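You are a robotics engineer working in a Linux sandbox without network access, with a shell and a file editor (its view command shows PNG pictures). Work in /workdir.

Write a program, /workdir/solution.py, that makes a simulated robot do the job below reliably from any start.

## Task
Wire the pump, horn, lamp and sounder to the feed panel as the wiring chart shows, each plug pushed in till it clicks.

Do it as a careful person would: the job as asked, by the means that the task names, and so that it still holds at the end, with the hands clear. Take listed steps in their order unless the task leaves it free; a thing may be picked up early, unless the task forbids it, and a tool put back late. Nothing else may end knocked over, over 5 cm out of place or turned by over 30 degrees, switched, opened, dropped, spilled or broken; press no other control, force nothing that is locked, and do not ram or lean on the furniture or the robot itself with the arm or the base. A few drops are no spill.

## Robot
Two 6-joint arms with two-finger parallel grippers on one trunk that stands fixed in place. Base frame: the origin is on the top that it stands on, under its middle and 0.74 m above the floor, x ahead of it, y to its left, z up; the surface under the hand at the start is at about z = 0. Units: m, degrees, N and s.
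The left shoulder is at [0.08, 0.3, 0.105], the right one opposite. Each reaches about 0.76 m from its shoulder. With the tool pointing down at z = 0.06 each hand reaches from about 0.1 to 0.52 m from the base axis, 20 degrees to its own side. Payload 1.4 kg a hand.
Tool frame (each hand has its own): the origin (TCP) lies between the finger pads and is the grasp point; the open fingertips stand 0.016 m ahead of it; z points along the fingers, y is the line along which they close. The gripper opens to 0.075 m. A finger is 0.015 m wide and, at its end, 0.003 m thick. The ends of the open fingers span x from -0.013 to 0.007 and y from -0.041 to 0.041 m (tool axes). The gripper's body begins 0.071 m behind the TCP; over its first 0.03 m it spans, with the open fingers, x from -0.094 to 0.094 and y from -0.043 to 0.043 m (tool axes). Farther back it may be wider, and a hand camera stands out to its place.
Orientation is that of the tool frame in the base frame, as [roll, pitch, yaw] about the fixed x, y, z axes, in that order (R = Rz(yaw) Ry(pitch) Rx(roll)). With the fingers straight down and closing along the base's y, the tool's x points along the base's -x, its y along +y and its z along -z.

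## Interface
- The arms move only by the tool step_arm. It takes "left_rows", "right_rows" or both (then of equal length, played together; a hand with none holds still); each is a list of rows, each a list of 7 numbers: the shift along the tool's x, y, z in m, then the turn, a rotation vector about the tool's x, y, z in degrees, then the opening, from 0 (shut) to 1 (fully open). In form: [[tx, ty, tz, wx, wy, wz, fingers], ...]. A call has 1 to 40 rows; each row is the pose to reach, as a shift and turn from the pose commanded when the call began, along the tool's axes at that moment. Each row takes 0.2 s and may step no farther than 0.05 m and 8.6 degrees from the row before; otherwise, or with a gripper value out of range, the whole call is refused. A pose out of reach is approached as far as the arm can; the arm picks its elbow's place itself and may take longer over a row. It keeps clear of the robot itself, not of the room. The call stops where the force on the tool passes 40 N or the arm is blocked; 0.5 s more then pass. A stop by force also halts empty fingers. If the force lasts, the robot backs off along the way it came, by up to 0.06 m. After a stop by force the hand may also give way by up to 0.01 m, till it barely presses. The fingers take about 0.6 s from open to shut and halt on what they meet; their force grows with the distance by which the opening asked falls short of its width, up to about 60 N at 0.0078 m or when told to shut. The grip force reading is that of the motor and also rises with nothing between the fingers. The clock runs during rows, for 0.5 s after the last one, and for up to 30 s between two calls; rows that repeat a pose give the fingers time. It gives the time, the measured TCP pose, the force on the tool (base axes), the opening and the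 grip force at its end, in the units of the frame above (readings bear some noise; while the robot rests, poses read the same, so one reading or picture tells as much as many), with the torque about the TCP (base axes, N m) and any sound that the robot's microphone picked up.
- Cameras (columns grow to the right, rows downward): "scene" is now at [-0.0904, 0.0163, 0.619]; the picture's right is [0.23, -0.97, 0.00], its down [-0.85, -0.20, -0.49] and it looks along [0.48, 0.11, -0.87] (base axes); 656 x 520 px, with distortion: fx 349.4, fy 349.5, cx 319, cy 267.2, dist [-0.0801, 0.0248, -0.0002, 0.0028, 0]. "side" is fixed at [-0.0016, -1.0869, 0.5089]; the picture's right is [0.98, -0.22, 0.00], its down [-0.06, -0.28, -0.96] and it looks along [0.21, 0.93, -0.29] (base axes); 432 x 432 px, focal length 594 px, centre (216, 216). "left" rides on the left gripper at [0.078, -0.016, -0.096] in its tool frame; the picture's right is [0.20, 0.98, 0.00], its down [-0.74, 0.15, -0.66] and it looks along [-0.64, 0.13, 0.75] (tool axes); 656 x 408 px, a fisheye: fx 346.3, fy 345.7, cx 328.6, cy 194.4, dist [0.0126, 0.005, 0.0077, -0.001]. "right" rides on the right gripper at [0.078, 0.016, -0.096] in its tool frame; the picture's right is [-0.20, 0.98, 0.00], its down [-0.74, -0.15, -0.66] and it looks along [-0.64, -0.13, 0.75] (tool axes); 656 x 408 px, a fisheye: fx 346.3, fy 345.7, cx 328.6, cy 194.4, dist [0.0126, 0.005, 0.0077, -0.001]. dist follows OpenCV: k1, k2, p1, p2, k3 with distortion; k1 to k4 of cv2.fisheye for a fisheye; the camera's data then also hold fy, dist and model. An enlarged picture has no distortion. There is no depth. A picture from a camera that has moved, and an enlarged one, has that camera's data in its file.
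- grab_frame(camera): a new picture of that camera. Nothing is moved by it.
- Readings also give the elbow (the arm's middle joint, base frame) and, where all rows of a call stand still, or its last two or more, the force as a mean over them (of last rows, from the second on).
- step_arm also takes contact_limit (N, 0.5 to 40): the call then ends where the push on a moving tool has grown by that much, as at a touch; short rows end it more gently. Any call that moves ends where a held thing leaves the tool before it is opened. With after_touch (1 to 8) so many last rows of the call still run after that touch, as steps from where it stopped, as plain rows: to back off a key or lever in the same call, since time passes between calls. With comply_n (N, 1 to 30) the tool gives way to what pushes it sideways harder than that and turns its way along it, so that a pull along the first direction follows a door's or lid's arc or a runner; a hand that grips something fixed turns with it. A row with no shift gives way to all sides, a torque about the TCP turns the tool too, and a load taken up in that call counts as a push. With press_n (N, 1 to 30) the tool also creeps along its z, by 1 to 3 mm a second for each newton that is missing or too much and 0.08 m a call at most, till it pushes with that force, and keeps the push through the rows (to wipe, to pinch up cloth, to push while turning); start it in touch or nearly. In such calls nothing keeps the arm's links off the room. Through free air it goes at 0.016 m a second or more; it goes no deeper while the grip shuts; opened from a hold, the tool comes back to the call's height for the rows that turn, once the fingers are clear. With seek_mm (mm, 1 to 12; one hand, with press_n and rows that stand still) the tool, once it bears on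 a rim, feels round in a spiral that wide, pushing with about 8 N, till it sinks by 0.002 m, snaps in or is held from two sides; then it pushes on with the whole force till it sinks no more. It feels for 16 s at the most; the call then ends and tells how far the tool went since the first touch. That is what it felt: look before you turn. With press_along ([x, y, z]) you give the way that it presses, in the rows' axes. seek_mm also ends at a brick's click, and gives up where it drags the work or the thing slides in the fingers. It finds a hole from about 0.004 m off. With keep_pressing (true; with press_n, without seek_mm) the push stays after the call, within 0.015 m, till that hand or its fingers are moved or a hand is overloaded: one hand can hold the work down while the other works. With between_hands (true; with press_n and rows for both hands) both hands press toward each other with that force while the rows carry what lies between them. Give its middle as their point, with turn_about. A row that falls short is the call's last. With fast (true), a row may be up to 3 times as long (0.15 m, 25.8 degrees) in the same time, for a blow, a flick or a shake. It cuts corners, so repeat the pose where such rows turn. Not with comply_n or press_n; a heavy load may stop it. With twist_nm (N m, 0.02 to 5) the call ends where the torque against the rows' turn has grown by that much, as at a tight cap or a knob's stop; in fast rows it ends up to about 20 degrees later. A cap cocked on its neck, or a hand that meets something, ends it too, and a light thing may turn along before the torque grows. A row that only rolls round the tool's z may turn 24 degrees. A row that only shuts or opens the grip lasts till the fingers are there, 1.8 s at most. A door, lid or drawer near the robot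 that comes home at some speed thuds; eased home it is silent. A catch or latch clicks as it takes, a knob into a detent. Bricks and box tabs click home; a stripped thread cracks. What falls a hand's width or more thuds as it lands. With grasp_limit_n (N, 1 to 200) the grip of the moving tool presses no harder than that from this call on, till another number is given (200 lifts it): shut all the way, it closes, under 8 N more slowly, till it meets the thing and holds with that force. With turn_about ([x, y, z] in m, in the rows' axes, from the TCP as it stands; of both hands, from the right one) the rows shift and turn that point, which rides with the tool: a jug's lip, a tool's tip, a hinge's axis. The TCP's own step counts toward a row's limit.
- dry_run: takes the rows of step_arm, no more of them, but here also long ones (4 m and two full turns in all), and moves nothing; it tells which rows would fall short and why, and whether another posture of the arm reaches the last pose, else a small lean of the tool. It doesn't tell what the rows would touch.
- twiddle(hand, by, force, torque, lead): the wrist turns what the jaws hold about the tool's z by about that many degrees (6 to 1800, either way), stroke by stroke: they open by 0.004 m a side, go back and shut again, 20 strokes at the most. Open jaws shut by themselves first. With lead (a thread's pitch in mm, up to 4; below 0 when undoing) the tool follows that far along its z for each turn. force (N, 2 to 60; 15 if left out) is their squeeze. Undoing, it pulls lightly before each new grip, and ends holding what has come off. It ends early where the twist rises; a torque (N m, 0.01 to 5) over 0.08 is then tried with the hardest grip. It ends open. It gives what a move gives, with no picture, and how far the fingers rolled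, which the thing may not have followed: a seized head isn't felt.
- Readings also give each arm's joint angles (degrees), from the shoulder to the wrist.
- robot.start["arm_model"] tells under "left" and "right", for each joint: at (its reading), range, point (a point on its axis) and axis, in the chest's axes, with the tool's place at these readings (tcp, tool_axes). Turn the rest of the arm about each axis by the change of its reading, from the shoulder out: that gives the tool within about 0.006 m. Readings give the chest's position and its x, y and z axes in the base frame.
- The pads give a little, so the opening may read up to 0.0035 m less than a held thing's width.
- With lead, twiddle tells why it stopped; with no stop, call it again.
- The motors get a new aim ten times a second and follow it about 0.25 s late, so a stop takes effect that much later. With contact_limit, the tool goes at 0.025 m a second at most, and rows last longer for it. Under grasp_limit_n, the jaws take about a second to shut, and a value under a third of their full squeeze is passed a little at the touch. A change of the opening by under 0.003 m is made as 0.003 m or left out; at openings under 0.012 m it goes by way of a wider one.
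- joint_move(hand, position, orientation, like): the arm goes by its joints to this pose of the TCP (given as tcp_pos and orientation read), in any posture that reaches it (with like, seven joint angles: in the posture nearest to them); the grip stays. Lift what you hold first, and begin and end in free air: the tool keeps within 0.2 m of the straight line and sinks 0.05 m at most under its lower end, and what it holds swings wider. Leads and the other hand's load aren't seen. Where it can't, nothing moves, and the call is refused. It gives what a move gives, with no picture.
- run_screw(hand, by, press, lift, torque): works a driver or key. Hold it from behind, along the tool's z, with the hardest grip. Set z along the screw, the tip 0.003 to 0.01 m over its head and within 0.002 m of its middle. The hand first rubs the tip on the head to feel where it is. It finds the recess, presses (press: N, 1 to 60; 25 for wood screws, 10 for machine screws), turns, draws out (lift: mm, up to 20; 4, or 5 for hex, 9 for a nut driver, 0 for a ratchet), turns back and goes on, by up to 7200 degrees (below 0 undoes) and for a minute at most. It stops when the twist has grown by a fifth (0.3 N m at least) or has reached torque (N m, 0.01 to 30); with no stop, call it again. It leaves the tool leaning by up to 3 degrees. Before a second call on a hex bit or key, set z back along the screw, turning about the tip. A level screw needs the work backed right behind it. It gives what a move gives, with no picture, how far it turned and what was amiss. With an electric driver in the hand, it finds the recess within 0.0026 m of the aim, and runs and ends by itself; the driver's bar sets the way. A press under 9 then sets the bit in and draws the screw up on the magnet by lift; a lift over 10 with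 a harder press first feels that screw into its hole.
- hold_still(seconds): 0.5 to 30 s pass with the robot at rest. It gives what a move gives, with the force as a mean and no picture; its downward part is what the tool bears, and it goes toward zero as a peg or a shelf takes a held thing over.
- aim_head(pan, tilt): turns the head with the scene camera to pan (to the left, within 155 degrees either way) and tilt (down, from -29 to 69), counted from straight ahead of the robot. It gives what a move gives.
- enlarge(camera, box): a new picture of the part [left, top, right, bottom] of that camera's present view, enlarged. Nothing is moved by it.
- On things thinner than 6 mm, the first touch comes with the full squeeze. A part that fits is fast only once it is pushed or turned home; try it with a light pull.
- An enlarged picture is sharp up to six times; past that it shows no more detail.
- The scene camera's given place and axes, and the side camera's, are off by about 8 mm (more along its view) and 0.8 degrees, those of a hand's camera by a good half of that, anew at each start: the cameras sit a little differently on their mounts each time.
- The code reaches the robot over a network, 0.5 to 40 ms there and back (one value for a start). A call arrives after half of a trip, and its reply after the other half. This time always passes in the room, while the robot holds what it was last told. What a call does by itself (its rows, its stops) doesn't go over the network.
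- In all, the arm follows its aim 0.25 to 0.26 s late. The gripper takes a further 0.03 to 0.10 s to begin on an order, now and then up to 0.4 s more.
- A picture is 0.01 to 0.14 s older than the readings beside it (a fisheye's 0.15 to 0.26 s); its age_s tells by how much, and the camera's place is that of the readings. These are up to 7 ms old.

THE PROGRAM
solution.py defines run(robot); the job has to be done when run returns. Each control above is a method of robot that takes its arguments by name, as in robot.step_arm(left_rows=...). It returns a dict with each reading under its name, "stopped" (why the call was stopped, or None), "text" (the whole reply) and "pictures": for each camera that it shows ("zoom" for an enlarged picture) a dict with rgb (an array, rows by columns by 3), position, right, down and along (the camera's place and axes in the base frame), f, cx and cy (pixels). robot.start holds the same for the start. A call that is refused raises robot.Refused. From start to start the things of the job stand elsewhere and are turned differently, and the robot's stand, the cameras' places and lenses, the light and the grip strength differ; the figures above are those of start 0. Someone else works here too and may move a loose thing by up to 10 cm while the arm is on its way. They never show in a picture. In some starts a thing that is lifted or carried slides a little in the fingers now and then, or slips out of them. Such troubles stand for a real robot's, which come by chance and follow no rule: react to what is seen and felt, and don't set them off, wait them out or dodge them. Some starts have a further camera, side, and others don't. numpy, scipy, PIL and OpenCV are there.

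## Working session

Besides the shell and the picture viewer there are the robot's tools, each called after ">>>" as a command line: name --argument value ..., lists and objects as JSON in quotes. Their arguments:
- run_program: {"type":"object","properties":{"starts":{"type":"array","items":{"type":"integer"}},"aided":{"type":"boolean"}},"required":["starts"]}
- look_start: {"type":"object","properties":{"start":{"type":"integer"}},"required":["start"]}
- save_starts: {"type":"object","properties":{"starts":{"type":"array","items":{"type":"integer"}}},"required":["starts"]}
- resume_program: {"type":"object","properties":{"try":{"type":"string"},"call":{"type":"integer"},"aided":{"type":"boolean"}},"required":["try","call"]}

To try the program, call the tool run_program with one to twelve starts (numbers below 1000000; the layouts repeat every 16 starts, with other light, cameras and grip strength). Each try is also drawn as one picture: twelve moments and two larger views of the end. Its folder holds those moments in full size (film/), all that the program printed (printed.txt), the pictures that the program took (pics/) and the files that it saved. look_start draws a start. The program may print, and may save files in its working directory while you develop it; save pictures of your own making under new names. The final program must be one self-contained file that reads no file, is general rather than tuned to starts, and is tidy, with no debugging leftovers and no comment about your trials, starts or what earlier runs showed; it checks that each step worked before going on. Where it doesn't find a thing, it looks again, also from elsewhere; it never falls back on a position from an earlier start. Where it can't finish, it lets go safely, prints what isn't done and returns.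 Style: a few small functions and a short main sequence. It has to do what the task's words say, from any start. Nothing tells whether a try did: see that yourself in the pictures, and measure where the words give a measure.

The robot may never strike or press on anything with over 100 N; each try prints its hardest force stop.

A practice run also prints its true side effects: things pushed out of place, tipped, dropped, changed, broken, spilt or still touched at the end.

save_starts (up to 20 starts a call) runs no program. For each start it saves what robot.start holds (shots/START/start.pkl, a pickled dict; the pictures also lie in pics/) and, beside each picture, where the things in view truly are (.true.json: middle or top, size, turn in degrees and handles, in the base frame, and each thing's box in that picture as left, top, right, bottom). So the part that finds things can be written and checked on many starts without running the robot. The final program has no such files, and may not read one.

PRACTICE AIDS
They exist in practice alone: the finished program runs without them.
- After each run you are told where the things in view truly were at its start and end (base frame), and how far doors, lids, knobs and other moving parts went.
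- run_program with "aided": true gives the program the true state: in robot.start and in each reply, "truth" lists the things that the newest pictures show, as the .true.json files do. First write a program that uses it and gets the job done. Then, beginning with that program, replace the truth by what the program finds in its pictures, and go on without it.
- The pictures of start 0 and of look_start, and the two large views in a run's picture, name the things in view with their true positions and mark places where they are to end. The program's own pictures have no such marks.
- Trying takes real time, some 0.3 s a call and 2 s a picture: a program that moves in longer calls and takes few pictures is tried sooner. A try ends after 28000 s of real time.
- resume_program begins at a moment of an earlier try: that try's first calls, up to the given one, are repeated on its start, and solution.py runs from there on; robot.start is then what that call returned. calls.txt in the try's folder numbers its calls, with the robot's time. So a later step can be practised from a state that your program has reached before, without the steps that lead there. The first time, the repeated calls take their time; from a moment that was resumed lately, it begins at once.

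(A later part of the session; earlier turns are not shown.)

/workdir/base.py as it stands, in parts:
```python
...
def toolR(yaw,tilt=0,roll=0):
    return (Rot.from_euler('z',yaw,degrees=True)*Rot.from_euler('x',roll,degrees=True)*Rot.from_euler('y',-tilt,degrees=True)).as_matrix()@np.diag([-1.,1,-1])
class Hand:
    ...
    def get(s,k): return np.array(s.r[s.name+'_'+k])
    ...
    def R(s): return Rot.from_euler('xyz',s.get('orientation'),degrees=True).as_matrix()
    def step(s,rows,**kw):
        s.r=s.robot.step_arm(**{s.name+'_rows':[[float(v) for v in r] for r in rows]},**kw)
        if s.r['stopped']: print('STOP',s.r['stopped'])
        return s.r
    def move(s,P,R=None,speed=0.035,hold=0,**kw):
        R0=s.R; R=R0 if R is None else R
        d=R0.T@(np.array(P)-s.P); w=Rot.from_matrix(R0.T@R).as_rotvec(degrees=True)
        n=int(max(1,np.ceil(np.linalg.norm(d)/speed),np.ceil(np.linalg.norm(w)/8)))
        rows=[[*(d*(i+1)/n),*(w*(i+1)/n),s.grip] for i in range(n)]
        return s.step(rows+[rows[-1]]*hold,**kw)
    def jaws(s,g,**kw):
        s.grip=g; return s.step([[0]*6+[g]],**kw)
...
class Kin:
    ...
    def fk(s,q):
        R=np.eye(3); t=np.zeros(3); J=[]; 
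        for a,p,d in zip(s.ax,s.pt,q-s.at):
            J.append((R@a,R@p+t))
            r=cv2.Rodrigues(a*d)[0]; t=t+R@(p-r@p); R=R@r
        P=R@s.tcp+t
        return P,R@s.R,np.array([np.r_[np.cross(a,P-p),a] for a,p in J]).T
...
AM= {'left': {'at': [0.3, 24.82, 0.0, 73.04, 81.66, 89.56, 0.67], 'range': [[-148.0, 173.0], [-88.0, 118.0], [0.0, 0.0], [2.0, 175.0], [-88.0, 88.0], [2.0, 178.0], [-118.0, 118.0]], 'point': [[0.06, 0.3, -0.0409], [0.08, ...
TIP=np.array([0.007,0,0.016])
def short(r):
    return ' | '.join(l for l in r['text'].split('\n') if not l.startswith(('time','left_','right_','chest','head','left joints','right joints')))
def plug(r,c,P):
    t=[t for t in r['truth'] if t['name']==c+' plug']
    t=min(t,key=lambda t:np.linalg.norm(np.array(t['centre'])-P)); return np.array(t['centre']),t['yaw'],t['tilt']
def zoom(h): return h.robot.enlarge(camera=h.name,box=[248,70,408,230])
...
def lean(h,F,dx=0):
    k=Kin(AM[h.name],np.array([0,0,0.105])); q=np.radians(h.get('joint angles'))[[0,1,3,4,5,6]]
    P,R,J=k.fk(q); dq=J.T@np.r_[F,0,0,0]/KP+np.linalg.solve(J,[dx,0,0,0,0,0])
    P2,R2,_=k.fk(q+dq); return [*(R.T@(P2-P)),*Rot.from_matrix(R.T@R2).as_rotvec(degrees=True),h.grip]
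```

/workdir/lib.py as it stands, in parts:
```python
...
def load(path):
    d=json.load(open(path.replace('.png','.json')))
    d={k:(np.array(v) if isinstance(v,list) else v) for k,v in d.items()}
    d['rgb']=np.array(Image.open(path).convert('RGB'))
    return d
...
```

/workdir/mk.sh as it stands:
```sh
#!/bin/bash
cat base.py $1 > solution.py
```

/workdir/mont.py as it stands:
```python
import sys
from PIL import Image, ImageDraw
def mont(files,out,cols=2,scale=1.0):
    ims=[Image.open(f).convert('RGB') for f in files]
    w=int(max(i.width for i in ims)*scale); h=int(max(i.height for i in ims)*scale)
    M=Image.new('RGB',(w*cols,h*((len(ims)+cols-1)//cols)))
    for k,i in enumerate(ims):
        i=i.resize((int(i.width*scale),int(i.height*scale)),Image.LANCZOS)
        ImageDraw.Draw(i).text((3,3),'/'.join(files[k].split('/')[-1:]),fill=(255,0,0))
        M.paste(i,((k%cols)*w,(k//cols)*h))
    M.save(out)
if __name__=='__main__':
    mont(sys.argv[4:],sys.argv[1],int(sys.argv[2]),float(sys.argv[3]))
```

>>> resume_program --try "007_start0" --call 19 --aided true

```text
start 0: the program ran to its end; ended at 44 s after 33 calls; force stops 0; side effects: none; picture: runs/011_start0/film.png
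truly, at the start (base frame, m): orange lead middle [0.323, 0.043, 0.003]; orange plug middle [0.355, 0.285, 0.008], turned -8.0 degrees; orange plug middle [0.291, -0.2, 0.008], turned 173.0 degrees; grey lead middle [0.177, 0.077, 0.003]; grey plug middle [0.183, 0.322, 0.008], turned -2.0 degrees; grey plug middle [0.17, -0.168, 0.008], turned 179.0 degrees; brown lead middle [0.391, 0.05, 0.003]; brown plug middle [0.398, 0.294, 0.008], turned -2.0 degrees; brown plug middle [0.385, -0.195, 0.008], turned 179.0 degrees; purple lead middle [0.234, 0.084, 0.003]; purple plug middle [0.234, 0.329, 0.008], turned 0.0 degrees; purple plug middle [0.234, -0.16, 0.008], turned -180.0 degrees; yellow fuse middle [0.41, -0.315, 0.022], turned -90.0 degrees; red fuse middle [0.41, -0.355, 0.022], turned -90.0 degrees; blue fuse middle [0.41, -0.395, 0.022], turned -90.0 degrees; fuse rack middle [0.41, -0.395, 0.011], turned 0.0 degrees
truly, at the end (base frame, m): orange lead middle [0.323, 0.043, 0.003]; orange plug middle [0.355, 0.285, 0.008], turned -8.0 degrees; orange plug middle [0.291, -0.2, 0.008], turned 173.0 degrees; grey lead middle [0.176, 0.077, 0.003]; grey plug middle [0.183, 0.322, 0.008], turned -2.0 degrees; grey plug middle [0.17, -0.168, 0.008], turned 179.0 degrees; brown lead middle [0.391, 0.05, 0.003]; brown plug middle [0.398, 0.294, 0.008], turned -2.0 degrees; brown plug middle [0.385, -0.195, 0.008], turned 179.0 degrees; purple lead middle [0.236, -0.046, 0.009]; purple plug middle [0.405, 0.049, 0.034], turned -110.0 degrees; purple plug middle [0.244, -0.247, 0.007], turned 30.0 degrees; yellow fuse middle [0.41, -0.315, 0.022], turned -90.0 degrees; red fuse middle [0.41, -0.355, 0.022], turned -90.0 degrees; blue fuse middle [0.41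, -0.395, 0.022], turned -90.0 degrees; fuse rack middle [0.41, -0.395, 0.011], turned 0.0 degrees
0.02 [0.371 0.047 0.029] -76.0 89 [0.3634 0.0433 0.0251]
0.012 [0.382 0.044 0.034] -86.0 90 [0.3746 0.0406 0.0306]
0.006 [0.388 0.047 0.036] -85.0 90 [0.3815 0.0429 0.0317]
0.003 [0.394 0.046 0.035] -83.0 90 [0.3871 0.0426 0.0308]
0.002 [0.396 0.047 0.034] -82.0 90 [0.3894 0.0438 0.0308]
(array([0.399, 0.047, 0.036]), -85.0, 90)
in  [0.3933 0.0446 0.0323] [-4.8  3.  -2. ] (array([0.4  , 0.048, 0.036]), -84.0, 90)
in  [0.3952 0.0444 0.0323] [-6.   5.  -1.3] (array([0.401, 0.048, 0.036]), -79.0, 90)
in  [0.3943 0.0451 0.0312] [-5.9  3.8  0.3] (array([0.4  , 0.048, 0.035]), -61.0, 88)
in  [0.3945 0.0452 0.031 ] [-6.8  4.6  0.7] (array([0.401, 0.048, 0.035]), -61.0, 88)
in  [0.3953 0.0459 0.031 ] [-8.6  3.8  3.2] (array([0.401, 0.048, 0.035]), -56.0, 88)
3  [0.3963 0.0457 0.0314] [-5.5  0.5  4.2] (array([0.402, 0.048, 0.035]), -54.0, 88)
6  [0.3972 0.0459 0.0318] [-9.4  1.8  1.7] (array([0.402, 0.048, 0.035]), -54.0, 88)
9  [0.3978 0.046  0.0318] [-9.9  3.9  2.6] (array([0.403, 0.048, 0.035]), -54.0, 88)
12  [0.3984 0.0462 0.032 ] [-8.1 -0.7  6.7] (array([0.403, 0.048, 0.035]), -55.0, 88)
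15  [0.4003 0.0459 0.0324] [-14.9   4.8  -1.8] (array([0.404, 0.048, 0.035]), -58.0, 88)
18  [0.4009 0.0461 0.0326] [-13.2   1.7   1.2] (array([0.405, 0.048, 0.035]), -59.0, 88)
21  [0.4017 0.0466 0.0324] [-13.9   1.4   2.2] (array([0.405, 0.049, 0.035]), -59.0, 88)
24  [0.4024 0.0468 0.0329] [-18.3   3.2  -2.1] (array([0.405, 0.049, 0.035]), -59.0, 88)
(array([0.405, 0.049, 0.034]), -110.0, 91)
```

```bash
cd /workdir; tail -16 runs/011*/calls.txt | tr '\n' ';'; cat > e6.py <<'E'
def run(robot):
    h=Hand(robot,'left'); h.grip=0
    zoom(h)
    for n in range(10):
        row=np.array(lean(h,[3,0,0],0.0006)); r=h.step([row*[.5,.5,.5,.5,.5,.5,1],row,row,row]); print(3*n+3,short(r),h.P+h.R@TIP,h.get('mean force'),h.get('wrist_torque'),plug(r,'purple',h.P))
        if 'click' in r['text']: print([k for k in r if not k.startswith(('left','right'))],r['stopped']); break
    zoom(h)
    r=h.step([lean(h,[(-3*n-27)*f,0,0]) for f in np.arange(1,9)/8],); print(short(r),h.P+h.R@TIP,h.get('contact_force'),plug(r,'purple',h.P))
    h.jaws(0.4); print(h.P+h.R@TIP); zoom(h); h.move(h.P+[-0.01,0,0.04],hold=2); print(plug(zoom(h),'purple',h.P)); robot.enlarge(camera='scene',box=[240,190,400,300])
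E
./mk.sh e6.py
```

```text
37 31.2 s enlarge;38 32.2 s step_arm;39 33.2 s step_arm;40 34.1 s step_arm;41 35.1 s step_arm;42 36.0 s step_arm;43 37.0 s step_arm;44 37.9 s step_arm;45 38.9 s step_arm;46 38.9 s enlarge;47 40.3 s step_arm;48 42.1 s step_arm;49 42.1 s enlarge;50 43.5 s step_arm;51 43.5 s enlarge;52 43.6 s grab_frame;
```

>>> resume_program --try "011_start0" --call 45 --aided true

```text
start 0: the program ran to its end; ended at 58 s after 18 calls; force stops 0; side effects: none; picture: runs/012_start0/film.png
truly, at the start (base frame, m): orange lead middle [0.323, 0.043, 0.003]; orange plug middle [0.355, 0.285, 0.008], turned -8.0 degrees; orange plug middle [0.291, -0.2, 0.008], turned 173.0 degrees; grey lead middle [0.177, 0.077, 0.003]; grey plug middle [0.183, 0.322, 0.008], turned -2.0 degrees; grey plug middle [0.17, -0.168, 0.008], turned 179.0 degrees; brown lead middle [0.391, 0.05, 0.003]; brown plug middle [0.398, 0.294, 0.008], turned -2.0 degrees; brown plug middle [0.385, -0.195, 0.008], turned 179.0 degrees; purple lead middle [0.234, 0.084, 0.003]; purple plug middle [0.234, 0.329, 0.008], turned 0.0 degrees; purple plug middle [0.234, -0.16, 0.008], turned -180.0 degrees; yellow fuse middle [0.41, -0.315, 0.022], turned -90.0 degrees; red fuse middle [0.41, -0.355, 0.022], turned -90.0 degrees; blue fuse middle [0.41, -0.395, 0.022], turned -90.0 degrees; fuse rack middle [0.41, -0.395, 0.011], turned 0.0 degrees
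truly, at the end (base frame, m): orange lead middle [0.322, 0.043, 0.003]; orange plug middle [0.356, 0.285, 0.008], turned -7.0 degrees; orange plug middle [0.291, -0.2, 0.008], turned 173.0 degrees; grey lead middle [0.17, 0.077, 0.003]; grey plug middle [0.183, 0.322, 0.008], turned -2.0 degrees; grey plug middle [0.17, -0.168, 0.008], turned 1.0 degrees; brown lead middle [0.391, 0.05, 0.003]; brown plug middle [0.398, 0.294, 0.008], turned -2.0 degrees; brown plug middle [0.385, -0.195, 0.008], turned 179.0 degrees; purple lead middle [0.206, -0.034, 0.005]; purple plug middle [0.339, 0.08, 0.011], turned 77.0 degrees; purple plug middle [0.243, -0.249, 0.007], turned 31.0 degrees; yellow fuse middle [0.41, -0.315, 0.022], turned -90.0 degrees; red fuse middle [0.41, -0.355, 0.022], turned -90.0 degrees; blue fuse middle [0.41, -0.395, 0.022], turned -90.0 degrees; fuse rack middle [0.41, -0.395, 0.011], turned 0.0 degrees
3  [0.403  0.047  0.0333] [-13.56  -2.63   1.18] [0.18 0.21 0.  ] (array([0.406, 0.049, 0.035]), -59.0, 88)
6 heard: snap [0.4072 0.0466 0.0338] [-18.59   4.46  -4.8 ] [-0.12  0.16  0.1 ] (array([0.41 , 0.049, 0.035]), -60.0, 88)
9  [0.4076 0.047  0.0341] [-12.73  -3.06  -2.38] [0.18 0.29 0.04] (array([0.41 , 0.049, 0.035]), -60.0, 88)
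12  [0.4076 0.0467 0.0342] [-15.97   1.27  -2.98] [-0.03  0.4   0.05] (array([0.41 , 0.049, 0.035]), -61.0, 88)
15  [0.4083 0.0471 0.0343] [-23.07   6.46  -6.53] [-0.12  0.14  0.1 ] (array([0.41 , 0.049, 0.035]), -61.0, 88)
18  [0.4088 0.0476 0.0344] [-21.94   2.42  -4.3 ] [-0.06  0.18  0.14] (array([0.41 , 0.049, 0.035]), -61.0, 88)
21  [0.4096 0.0476 0.0347] [-29.41   6.56  -7.25] [-0.05  0.02  0.13] (array([0.41 , 0.049, 0.035]), -61.0, 88)
24  [0.4099 0.0477 0.0351] [-27.71   2.97  -6.73] [-0.09  0.09  0.2 ] (array([0.41 , 0.049, 0.035]), -61.0, 88)
27  [0.4101 0.0483 0.0353] [-25.28  -0.8   -4.7 ] [0.05 0.25 0.19] (array([0.41 , 0.049, 0.035]), -61.0, 88)
STOP stopped in row 4 (left hand): the arm was blocked; the commanded pose is now the measured one
30 stops so far: 1 | stopped in row 4 (left hand): the arm was blocked; the commanded pose is now the measured one [0.4052 0.0467 0.0328] [-31.31   2.15  -6.73] [ 0.03 -0.18  0.04] (array([0.41 , 0.049, 0.035]), -58.0, 88)
heard: pop | stops so far: 1 [0.3224 0.0705 0.0085] [ 5.2 -1.6  4.2] (array([0.335, 0.074, 0.012]), -27.0, 70)
[0.304  0.0783 0.0074]
(array([0.339, 0.08 , 0.011]), 77.0, 89)
```

```bash
cd /workdir; F=$(ls runs/012*/pics/*zoom.png | tail -4); python3 mont.py pics/a.png 2 0.7 $F
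```

```text
(no output)
```

View /workdir/pics/a.png

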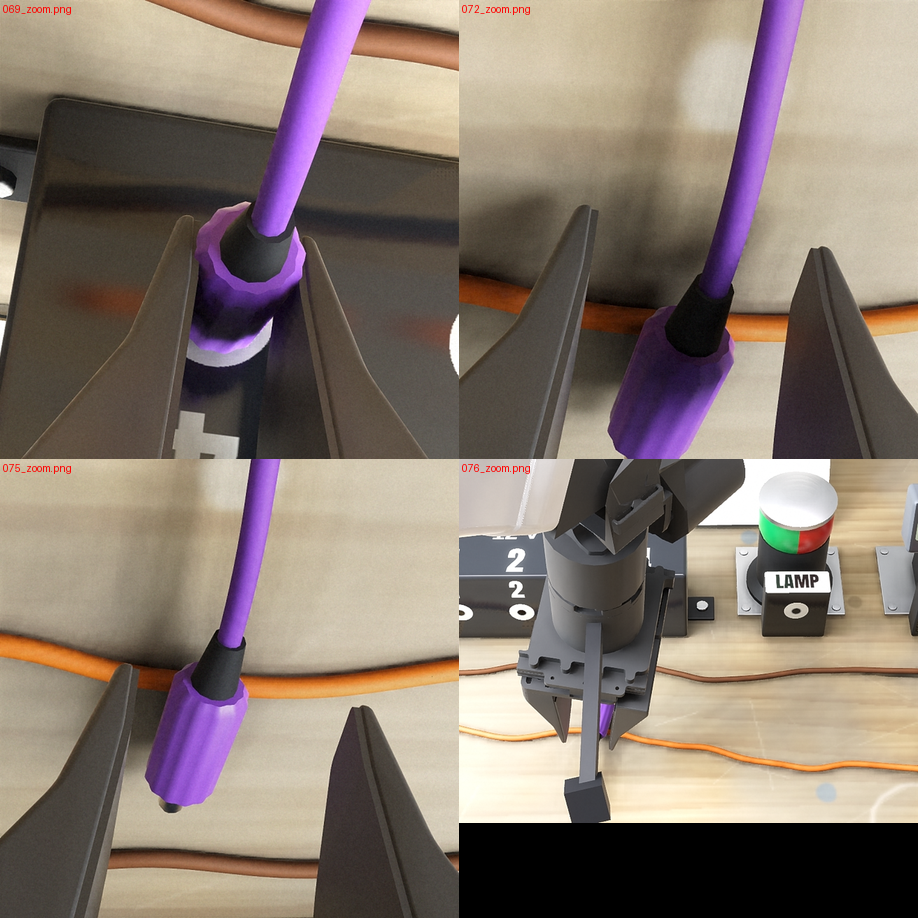

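```bash
cd /workdir
python3 - <<'E'
from lib import *
for s in (0,1,2,3):
    d=pickle.load(open(f'shots/{s}/start.pkl','rb'))
    for n in ('left','right'):
        R=Rot.from_euler('xyz',d[n+'_orientation'],degrees=True).as_matrix(); p=d['pictures'][n]
        print(s,n,R.T@(p['position']-d[n+'_tcp_pos']),R.T@p['along'],R.T@p['right'],p['f'],p['cx'],p['cy'])
k=Kin(d['arm_model']['left'],np.array(d['chest position']))
for q in ((-100,20,75,60,90,0),(-100,15,85,55,90,0),(0,-5,105,55,90,0),(15,-15,115,60,90,15)):
    P,R,_=k.fk(np.radians(q)); print(q,P,R[:,2])
E
cat >> base.py <<'E'
def swing(h,qd):
    k=Kin(AM[h.name],np.array([0,0,0.105])); q=np.radians(h.get('joint angles'))[[0,1,3,4,5,6]]; g=np.radians(qd)
    n=int(np.ceil(np.abs(g-q).max()/np.radians(4.5))); P,R,_=k.fk(q); rows=[]
    for i in range(1,n+1):
        P2,R2,_=k.fk(q+(g-q)*i/n); rows.append([*(R.T@(P2-P)),*Rot.from_matrix(R.T@R2).as_rotvec(degrees=True),h.grip])
    h.step(rows+[rows[-1]]*2)
def pix(p,X):
    c=(np.array(X)-p['position'])@np.c_[p['right'],p['down'],p['along']]
    return cv2.projectPoints(c,np.zeros(3),np.zeros(3),np.array([[p['f'],0,p['cx']],[0,p['fy'],p['cy']],[0,0,1.]]),np.array(p['dist'],float))[0][:,0]
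def bbox(p,X):
    u=pix(p,X); lo=np.maximum(u.min(0),0); hi=np.minimum(u.max(0),[656,520]); return [int(v) for v in (*lo,*hi)]
E
cat > e7.py <<'E'
def run(robot):
    robot.aim_head(pan=0,tilt=57)
    for name,sg in (('left',1),('right',-1)):
        h=Hand(robot,name); h.grip=0.6
        h.move(h.P+[-0.03,0,0.02],toolR(0,8))
        swing(h,(15,-15,115,60,90,15)); robot.enlarge(camera=name,box=[228,60,428,260])
        swing(h,(-100,15,85,55,90,0))
    p=robot.grab_frame(camera='scene')['pictures']['scene']
    for y in (0.27,-0.27):
        robot.enlarge(camera='scene',box=bbox(p,[(x,y+dy,z) for x,z in((0.05,0),(0.47,0.06)) for dy in (-0.31,0.31)]))
    robot.enlarge(camera='scene',box=bbox(p,[(x,0.04+dy,z) for x,z in((0.45,0),(0.68,0.28)) for dy in (-0.28,0.28)]))
E
./mk.sh e7.py
```

```text
0 left [ 0.0778 -0.0152 -0.0955] [-0.6432  0.1339  0.754 ] [ 0.2035  0.9791 -0.0002] 346.3 328.6 194.4
0 right [ 0.0791  0.0161 -0.096 ] [-0.6433 -0.1319  0.7542] [-0.2019  0.9794 -0.0009] 346.3 328.6 194.4
1 left [ 0.0774 -0.0172 -0.0957] [-0.6435  0.1339  0.7537] [ 0.2037  0.9791 -0.0001] 346.3 328.6 194.4
1 right [ 0.0783  0.0171 -0.0962] [-0.6434 -0.1328  0.7539] [-0.2021  0.9794  0.0002] 346.3 328.6 194.4
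2 left [ 0.079  -0.0168 -0.0959] [-0.6433  0.1338  0.7539] [ 0.2024  0.9793 -0.001 ] 346.3 328.6 194.4
2 right [ 0.0774  0.0159 -0.0962] [-0.6431 -0.1312  0.7545] [-0.2016  0.9795 -0.0016] 346.3 328.6 194.4
3 left [ 0.0793 -0.017  -0.0954] [-0.6435  0.1349  0.7535] [ 0.2037  0.9791 -0.0013] 346.3 328.6 194.4
3 right [ 0.0773  0.0157 -0.0957] [-0.6437 -0.1322  0.7538] [-0.2024  0.9793 -0.0011] 346.3 328.6 194.4
(-100, 20, 75, 60, 90, 0) [-0.0131  0.7149  0.1551] [-0.0734  0.4161 -0.9063]
(-100, 15, 85, 55, 90, 0) [-0.0097  0.6956  0.1402] [-0.0734  0.4161 -0.9063]
(0, -5, 105, 55, 90, 0) [0.3704 0.3    0.1482] [ 0.4226  0.     -0.9063]
(15, -15, 115, 60, 90, 15) [0.2943 0.2254 0.1362] [ 0.3303 -0.0885 -0.9397]
```

>>> run_program --starts '[1,2,3,4,5,6,8,10]'

```text
start 1: the program ran to its end; ended at 20 s after 13 calls; force stops 0; side effects: none; picture: runs/013_start1/film.png
truly, at the start (base frame, m): orange lead middle [0.293, 0.152, 0.004]; orange plug middle [0.343, 0.392, 0.007], turned -9.0 degrees; orange plug middle [0.251, -0.089, 0.007], turned 169.0 degrees; grey lead middle [0.151, 0.036, 0.003]; grey plug middle [0.138, 0.281, 0.008], turned 3.0 degrees; grey plug middle [0.166, -0.208, 0.008], turned -177.0 degrees; brown lead middle [0.34, 0.069, 0.003]; brown plug middle [0.347, 0.314, 0.008], turned -2.0 degrees; brown plug middle [0.333, -0.176, 0.008], turned -3.0 degrees; purple lead middle [0.317, 0.162, 0.009]; purple plug middle [0.294, 0.405, 0.007], turned 179.0 degrees; purple plug middle [0.32, -0.08, 0.007], turned -9.0 degrees; yellow fuse middle [0.36, -0.365, 0.022], turned -90.0 degrees; red fuse middle [0.36, -0.405, 0.022], turned -90.0 degrees; blue fuse middle [0.36, -0.445, 0.022], turned -90.0 degrees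; fuse rack middle [0.36, -0.445, 0.011], turned 0.0 degrees
truly, at the end (base frame, m): orange lead middle [0.293, 0.152, 0.004]; orange plug middle [0.343, 0.392, 0.007], turned -9.0 degrees; orange plug middle [0.251, -0.089, 0.007], turned 169.0 degrees; grey lead middle [0.151, 0.036, 0.003]; grey plug middle [0.138, 0.281, 0.008], turned 3.0 degrees; grey plug middle [0.166, -0.208, 0.008], turned -177.0 degrees; brown lead middle [0.34, 0.069, 0.003]; brown plug middle [0.347, 0.314, 0.008], turned -2.0 degrees; brown plug middle [0.333, -0.176, 0.008], turned -3.0 degrees; purple lead middle [0.317, 0.162, 0.009]; purple plug middle [0.294, 0.405, 0.007], turned 179.0 degrees; purple plug middle [0.32, -0.08, 0.007], turned -9.0 degrees; new red valve middle [0.075, 0.66, 0.013], turned -90.0 degrees; green scrap tray middle [0.195, 0.64, 0.013], turned -90.0 degrees; white rocker switch middle [0.19, -0.515, 0.017], turned -98.0 degrees; blue rocker switch middle [0.19, -0.457, 0.017], turned -94.0 degrees

start 2: the program ran to its end; ended at 20 s after 13 calls; force stops 0; side effects: none; picture: runs/013_start2/film.png
truly, at the start (base frame, m): orange lead middle [0.319, -0.112, 0.005]; orange plug middle [0.408, 0.113, 0.007], turned -29.0 degrees; orange plug middle [0.26, -0.35, 0.007], turned 162.0 degrees; grey lead middle [0.182, -0.028, 0.003]; grey plug middle [0.176, 0.217, 0.008], turned 1.0 degrees; grey plug middle [0.188, -0.273, 0.008], turned -178.0 degrees; brown lead middle [0.357, -0.033, 0.003]; brown plug middle [0.364, 0.211, 0.008], turned -8.0 degrees; brown plug middle [0.351, -0.277, 0.008], turned 176.0 degrees; purple lead middle [0.3, 0.111, 0.003]; purple plug middle [0.358, 0.349, 0.008], turned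 -14.0 degrees; purple plug middle [0.243, -0.127, 0.008], turned 166.0 degrees; yellow fuse middle [0.41, -0.415, 0.022], turned -90.0 degrees; red fuse middle [0.41, -0.455, 0.022], turned -90.0 degrees; blue fuse middle [0.41, -0.495, 0.022], turned -90.0 degrees; fuse rack middle [0.41, -0.495, 0.011], turned 0.0 degrees
truly, at the end (base frame, m): orange lead middle [0.319, -0.112, 0.005]; orange plug middle [0.408, 0.113, 0.007], turned -29.0 degrees; orange plug middle [0.26, -0.35, 0.007], turned 162.0 degrees; grey lead middle [0.182, -0.028, 0.003]; grey plug middle [0.176, 0.217, 0.008], turned 1.0 degrees; grey plug middle [0.188, -0.273, 0.008], turned -178.0 degrees; brown lead middle [0.357, -0.033, 0.003]; brown plug middle [0.364, 0.211, 0.008], turned -8.0 degrees; brown plug middle [0.351, -0.277, 0.008], turned 176.0 degrees; purple lead middle [0.3, 0.111, 0.003]; purple plug middle [0.358, 0.349, 0.008], turned -14.0 degrees; purple plug middle [0.243, -0.127, 0.008], turned 166.0 degrees; new blue valve middle [0.055, 0.61, 0.013], turned -90.0 degrees; green scrap tray middle [0.245, 0.59, 0.013], turned -90.0 degrees; white rocker switch middle [0.24, -0.565, 0.017], turned -98.0 degrees; blue rocker switch middle [0.24, -0.507, 0.017], turned -94.0 degrees

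start 3: the program ran to its end; ended at 20 s after 13 calls; force stops 0; side effects: none; picture: runs/013_start3/film.png
truly, at the start (base frame, m): orange lead middle [0.29, -0.145, 0.004]; orange plug middle [0.25, 0.089, 0.007], turned 24.0 degrees; orange plug middle [0.261, -0.385, 0.007], turned 168.0 degrees; grey lead middle [0.188, -0.131, 0.003]; grey plug middle [0.219, 0.112, 0.008], turned -7.0 degrees; grey plug middle [0.157, -0.374, 0.008], turned 173.0 degrees; brown lead middle [0.36, 0.059, 0.003]; brown plug middle [0.358, 0.303, 0.008], turned 0.0 degrees; brown plug middle [0.362, -0.186, 0.008], turned -180.0 degrees; purple lead middle [0.244, -0.063, 0.004]; purple plug middle [0.229, 0.182, 0.007], turned 3.0 degrees; purple plug middle [0.264, -0.307, 0.007], turned -176.0 degrees; yellow fuse middle [0.41, -0.465, 0.022], turned -90.0 degrees; red fuse middle [0.41, -0.505, 0.022], turned -90.0 degrees; blue fuse middle [0.41, -0.545, 0.022], turned -90.0 degrees; fuse rack middle [0.41, -0.545, 0.011], turned 0.0 degrees
truly, at the end (base frame, m): orange lead middle [0.29, -0.145, 0.004]; orange plug middle [0.25, 0.089, 0.007], turned 24.0 degrees; orange plug middle [0.261, -0.385, 0.007], turned 168.0 degrees; grey lead middle [0.188, -0.131, 0.003]; grey plug middle [0.219, 0.112, 0.008], turned -7.0 degrees; grey plug middle [0.157, -0.374, 0.008], turned 173.0 degrees; brown lead middle [0.36, 0.059, 0.003]; brown plug middle [0.358, 0.303, 0.008], turned 0.0 degrees; brown plug middle [0.362, -0.186, 0.008], turned -180.0 degrees; purple lead middle [0.244, -0.063, 0.004]; purple plug middle [0.229, 0.182, 0.007], turned 3.0 degrees; purple plug middle [0.264, -0.307, 0.007], turned -176.0 degrees; new blue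 valve middle [0.055, 0.56, 0.013], turned -90.0 degrees; deck wash pump middle [0.172, 0.73, 0.065], turned -90.0 degrees; white rocker switch middle [0.24, -0.615, 0.017], turned -98.0 degrees; blue rocker switch middle [0.24, -0.557, 0.017], turned -94.0 degrees

start 4: the program ran to its end; ended at 20 s after 13 calls; force stops 0; side effects: none; picture: runs/013_start4/film.png
truly, at the start (base frame, m): orange lead middle [0.226, -0.04, 0.007]; orange plug middle [0.226, 0.202, 0.007], turned 166.0 degrees; orange plug middle [0.256, -0.282, 0.007], turned 6.0 degrees; grey lead middle [0.135, 0.068, 0.003]; grey plug middle [0.151, 0.313, 0.008], turned -4.0 degrees; grey plug middle [0.12, -0.176, 0.008], turned 176.0 degrees; brown lead middle [0.308, 0.053, 0.004]; brown plug middle [0.249, 0.289, 0.007], turned 22.0 degrees; brown plug middle [0.331, -0.189, 0.007], turned -178.0 degrees; purple lead middle [0.261, 0.102, 0.003]; purple plug middle [0.323, 0.338, 0.008], turned 173.0 degrees; purple plug middle [0.192, -0.133, 0.008], turned -14.0 degrees; yellow fuse middle [0.36, -0.415, 0.022], turned -90.0 degrees; red fuse middle [0.36, -0.455, 0.022], turned -90.0 degrees; blue fuse middle [0.36, -0.495, 0.022], turned -90.0 degrees; fuse rack middle [0.36, -0.495, 0.011], turned 0.0 degrees
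truly, at the end (base frame, m): orange lead middle [0.226, -0.04, 0.007]; orange plug middle [0.226, 0.202, 0.007], turned 166.0 degrees; orange plug middle [0.256, -0.282, 0.007], turned 6.0 degrees; grey lead middle [0.135, 0.068, 0.003]; grey plug middle [0.151, 0.313, 0.008], turned -4.0 degrees; grey plug middle [0.12, -0.176, 0.008], turned 176.0 degrees; brown lead middle [0.308, 0.053, 0.004]; brown plug middle [0.249, 0.289, 0.007], turned 22.0 degrees; brown plug middle [0.331, -0.189, 0.007], turned -178.0 degrees; purple lead middle [0.261, 0.102, 0.003]; purple plug middle [0.323, 0.338, 0.008], turned 173.0 degrees; purple plug middle [0.192, -0.133, 0.008], turned -14.0 degrees; new blue valve middle [0.005, 0.61, 0.013], turned -90.0 degrees; deck wash pump middle [0.122, 0.78, 0.065], turned -90.0 degrees; new red valve middle [0.075, 0.61, 0.013], turned -90.0 degrees; white rocker switch middle [0.19, -0.565, 0.017], turned -98.0 degrees

start 5: the program ran to its end; ended at 20 s after 13 calls; force stops 0; side effects: none; picture: runs/013_start5/film.png
truly, at the start (base frame, m): orange lead middle [0.275, -0.101, 0.003]; orange plug middle [0.289, 0.143, 0.008], turned -3.0 degrees; orange plug middle [0.262, -0.346, 0.008], turned 177.0 degrees; grey lead middle [0.217, 0.054, 0.003]; grey plug middle [0.236, 0.298, 0.008], turned -4.0 degrees; grey plug middle [0.199, -0.19, 0.008], turned 176.0 degrees; brown lead middle [0.348, -0.091, 0.003]; brown plug middle [0.369, 0.152, 0.008], turned -5.0 degrees; brown plug middle [0.327, -0.335, 0.008], turned 175.0 degrees; purple lead middle [0.383, 0.065, 0.003]; purple plug middle [0.401, 0.309, 0.008], turned -4.0 degrees; purple plug middle [0.367, -0.18, 0.008], turned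 176.0 degrees; yellow fuse middle [0.41, -0.465, 0.022], turned -90.0 degrees; red fuse middle [0.41, -0.505, 0.022], turned -90.0 degrees; blue fuse middle [0.41, -0.545, 0.022], turned -90.0 degrees; fuse rack middle [0.41, -0.545, 0.011], turned 0.0 degrees
truly, at the end (base frame, m): orange lead middle [0.275, -0.101, 0.003]; orange plug middle [0.289, 0.143, 0.008], turned -3.0 degrees; orange plug middle [0.262, -0.346, 0.008], turned 177.0 degrees; grey lead middle [0.217, 0.054, 0.003]; grey plug middle [0.236, 0.298, 0.008], turned -4.0 degrees; grey plug middle [0.199, -0.19, 0.008], turned 176.0 degrees; brown lead middle [0.348, -0.091, 0.003]; brown plug middle [0.369, 0.152, 0.008], turned -5.0 degrees; brown plug middle [0.327, -0.335, 0.008], turned 175.0 degrees; purple lead middle [0.383, 0.065, 0.003]; purple plug middle [0.401, 0.309, 0.008], turned -4.0 degrees; purple plug middle [0.367, -0.18, 0.008], turned 176.0 degrees; new blue valve middle [0.055, 0.56, 0.013], turned -90.0 degrees; white rocker switch middle [0.24, -0.615, 0.017], turned -98.0 degrees; blue rocker switch middle [0.24, -0.557, 0.017], turned -94.0 degrees; green scrap tray middle [0.245, 0.54, 0.013], turned -90.0 degrees

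start 6: the program ran to its end; ended at 20 s after 13 calls; force stops 0; side effects: none; picture: runs/013_start6/film.png
truly, at the start (base frame, m): orange lead middle [0.303, -0.098, 0.004]; orange plug middle [0.323, 0.146, 0.007], turned 177.0 degrees; orange plug middle [0.273, -0.341, 0.007], turned -5.0 degrees; grey lead middle [0.215, 0.1, 0.003]; grey plug middle [0.253, 0.342, 0.008], turned -9.0 degrees; grey plug middle [0.178, -0.142, 0.008], turned 171.0 degrees; brown lead middle [0.33, -0.017, 0.003]; brown plug middle [0.313, 0.227, 0.008], turned -177.0 degrees; brown plug middle [0.349, -0.261, 0.008], turned 2.0 degrees; purple lead middle [0.152, 0.019, 0.003]; purple plug middle [0.165, 0.263, 0.008], turned -3.0 degrees; purple plug middle [0.14, -0.226, 0.008], turned 177.0 degrees; yellow fuse middle [0.36, -0.415, 0.022], turned -90.0 degrees; red fuse middle [0.36, -0.455, 0.022], turned -90.0 degrees; blue fuse middle [0.36, -0.495, 0.022], turned -90.0 degrees; fuse rack middle [0.36, -0.495, 0.011], turned 0.0 degrees
truly, at the end (base frame, m): orange lead middle [0.303, -0.098, 0.004]; orange plug middle [0.323, 0.146, 0.007], turned 177.0 degrees; orange plug middle [0.273, -0.341, 0.007], turned -5.0 degrees; grey lead middle [0.215, 0.1, 0.003]; grey plug middle [0.253, 0.342, 0.008], turned -9.0 degrees; grey plug middle [0.178, -0.142, 0.008], turned 171.0 degrees; brown lead middle [0.33, -0.017, 0.003]; brown plug middle [0.313, 0.227, 0.008], turned -177.0 degrees; brown plug middle [0.349, -0.261, 0.008], turned 2.0 degrees; purple lead middle [0.152, 0.019, 0.003]; purple plug middle [0.165, 0.263, 0.008], turned -3.0 degrees; purple plug middle [0.14, -0.226, 0.008], turned 177.0 degrees; new blue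 valve middle [0.005, 0.61, 0.013], turned -90.0 degrees; new red valve middle [0.075, 0.61, 0.013], turned -90.0 degrees; deck wash pump middle [0.122, 0.78, 0.065], turned -90.0 degrees; white rocker switch middle [0.19, -0.565, 0.017], turned -98.0 degrees

start 8: the program ran to its end; ended at 20 s after 13 calls; force stops 0; side effects: none; picture: runs/013_start8/film.png
truly, at the start (base frame, m): orange lead middle [0.249, -0.018, 0.005]; orange plug middle [0.299, 0.22, 0.007], turned -7.0 degrees; orange plug middle [0.195, -0.256, 0.007], turned 170.0 degrees; grey lead middle [0.12, -0.098, 0.003]; grey plug middle [0.113, 0.147, 0.008], turned 2.0 degrees; grey plug middle [0.128, -0.343, 0.008], turned -178.0 degrees; brown lead middle [0.261, 0.055, 0.007]; brown plug middle [0.251, 0.298, 0.007], turned -173.0 degrees; brown plug middle [0.261, -0.188, 0.007], turned 1.0 degrees; purple lead middle [0.226, 0.148, 0.005]; purple plug middle [0.172, 0.387, 0.007], turned -167.0 degrees; purple plug middle [0.293, -0.087, 0.008], turned 32.0 degrees; yellow fuse middle [0.31, -0.415, 0.022], turned -90.0 degrees; red fuse middle [0.31, -0.455, 0.022], turned -90.0 degrees; blue fuse middle [0.31, -0.495, 0.022], turned -90.0 degrees; fuse rack middle [0.31, -0.495, 0.011], turned 0.0 degrees
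truly, at the end (base frame, m): orange lead middle [0.249, -0.018, 0.005]; orange plug middle [0.299, 0.22, 0.007], turned -7.0 degrees; orange plug middle [0.195, -0.256, 0.007], turned 170.0 degrees; grey lead middle [0.12, -0.098, 0.003]; grey plug middle [0.113, 0.147, 0.008], turned 2.0 degrees; grey plug middle [0.128, -0.343, 0.008], turned -178.0 degrees; brown lead middle [0.261, 0.055, 0.007]; brown plug middle [0.251, 0.298, 0.007], turned -173.0 degrees; brown plug middle [0.261, -0.188, 0.007], turned 1.0 degrees; purple lead middle [0.226, 0.148, 0.005]; purple plug middle [0.172, 0.387, 0.007], turned -167.0 degrees; purple plug middle [0.293, -0.087, 0.008], turned 32.0 degrees; new red valve middle [0.025, 0.61, 0.013], turned -90.0 degrees; new blue valve middle [-0.045, 0.61, 0.013], turned -90.0 degrees; deck wash pump middle [0.072, 0.78, 0.065], turned -90.0 degrees; green scrap tray middle [0.145, 0.59, 0.013], turned -90.0 degrees

start 10: the program ran to its end; ended at 20 s after 13 calls; force stops 0; side effects: none; picture: runs/013_start10/film.png
truly, at the start (base frame, m): orange lead middle [0.294, 0.034, 0.007]; orange plug middle [0.335, 0.276, 0.007], turned -9.0 degrees; orange plug middle [0.263, -0.21, 0.007], turned 173.0 degrees; grey lead middle [0.141, 0.239, 0.003]; grey plug middle [0.204, 0.475, 0.008], turned -15.0 degrees; grey plug middle [0.079, 0.002, 0.008], turned 165.0 degrees; brown lead middle [0.322, 0.133, 0.004]; brown plug middle [0.292, 0.375, 0.007], turned 6.0 degrees; brown plug middle [0.322, -0.11, 0.007], turned 168.0 degrees; purple lead middle [0.261, 0.239, 0.003]; purple plug middle [0.258, 0.483, 0.008], turned 1.0 degrees; purple plug middle [0.265, -0.006, 0.008], turned -179.0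 degrees; yellow fuse middle [0.36, -0.315, 0.022], turned -90.0 degrees; red fuse middle [0.36, -0.355, 0.022], turned -90.0 degrees; blue fuse middle [0.36, -0.395, 0.022], turned -90.0 degrees; fuse rack middle [0.36, -0.395, 0.011], turned 0.0 degrees
truly, at the end (base frame, m): orange lead middle [0.294, 0.034, 0.007]; orange plug middle [0.335, 0.276, 0.007], turned -9.0 degrees; orange plug middle [0.263, -0.21, 0.007], turned 173.0 degrees; grey lead middle [0.141, 0.239, 0.003]; grey plug middle [0.204, 0.475, 0.008], turned -15.0 degrees; grey plug middle [0.079, 0.002, 0.008], turned 165.0 degrees; brown lead middle [0.322, 0.133, 0.004]; brown plug middle [0.292, 0.375, 0.007], turned 6.0 degrees; brown plug middle [0.322, -0.11, 0.007], turned 168.0 degrees; purple lead middle [0.261, 0.239, 0.003]; purple plug middle [0.258, 0.483, 0.008], turned 1.0 degrees; purple plug middle [0.265, -0.006, 0.008], turned -179.0 degrees; green scrap tray middle [0.195, 0.69, 0.013], turned -90.0 degrees; white rocker switch middle [0.19, -0.465, 0.017], turned -98.0 degrees; blue rocker switch middle [0.19, -0.407, 0.017], turned -94.0 degrees; green rocker switch middle [0.268, -0.465, 0.017], turned -86.0 degrees
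```

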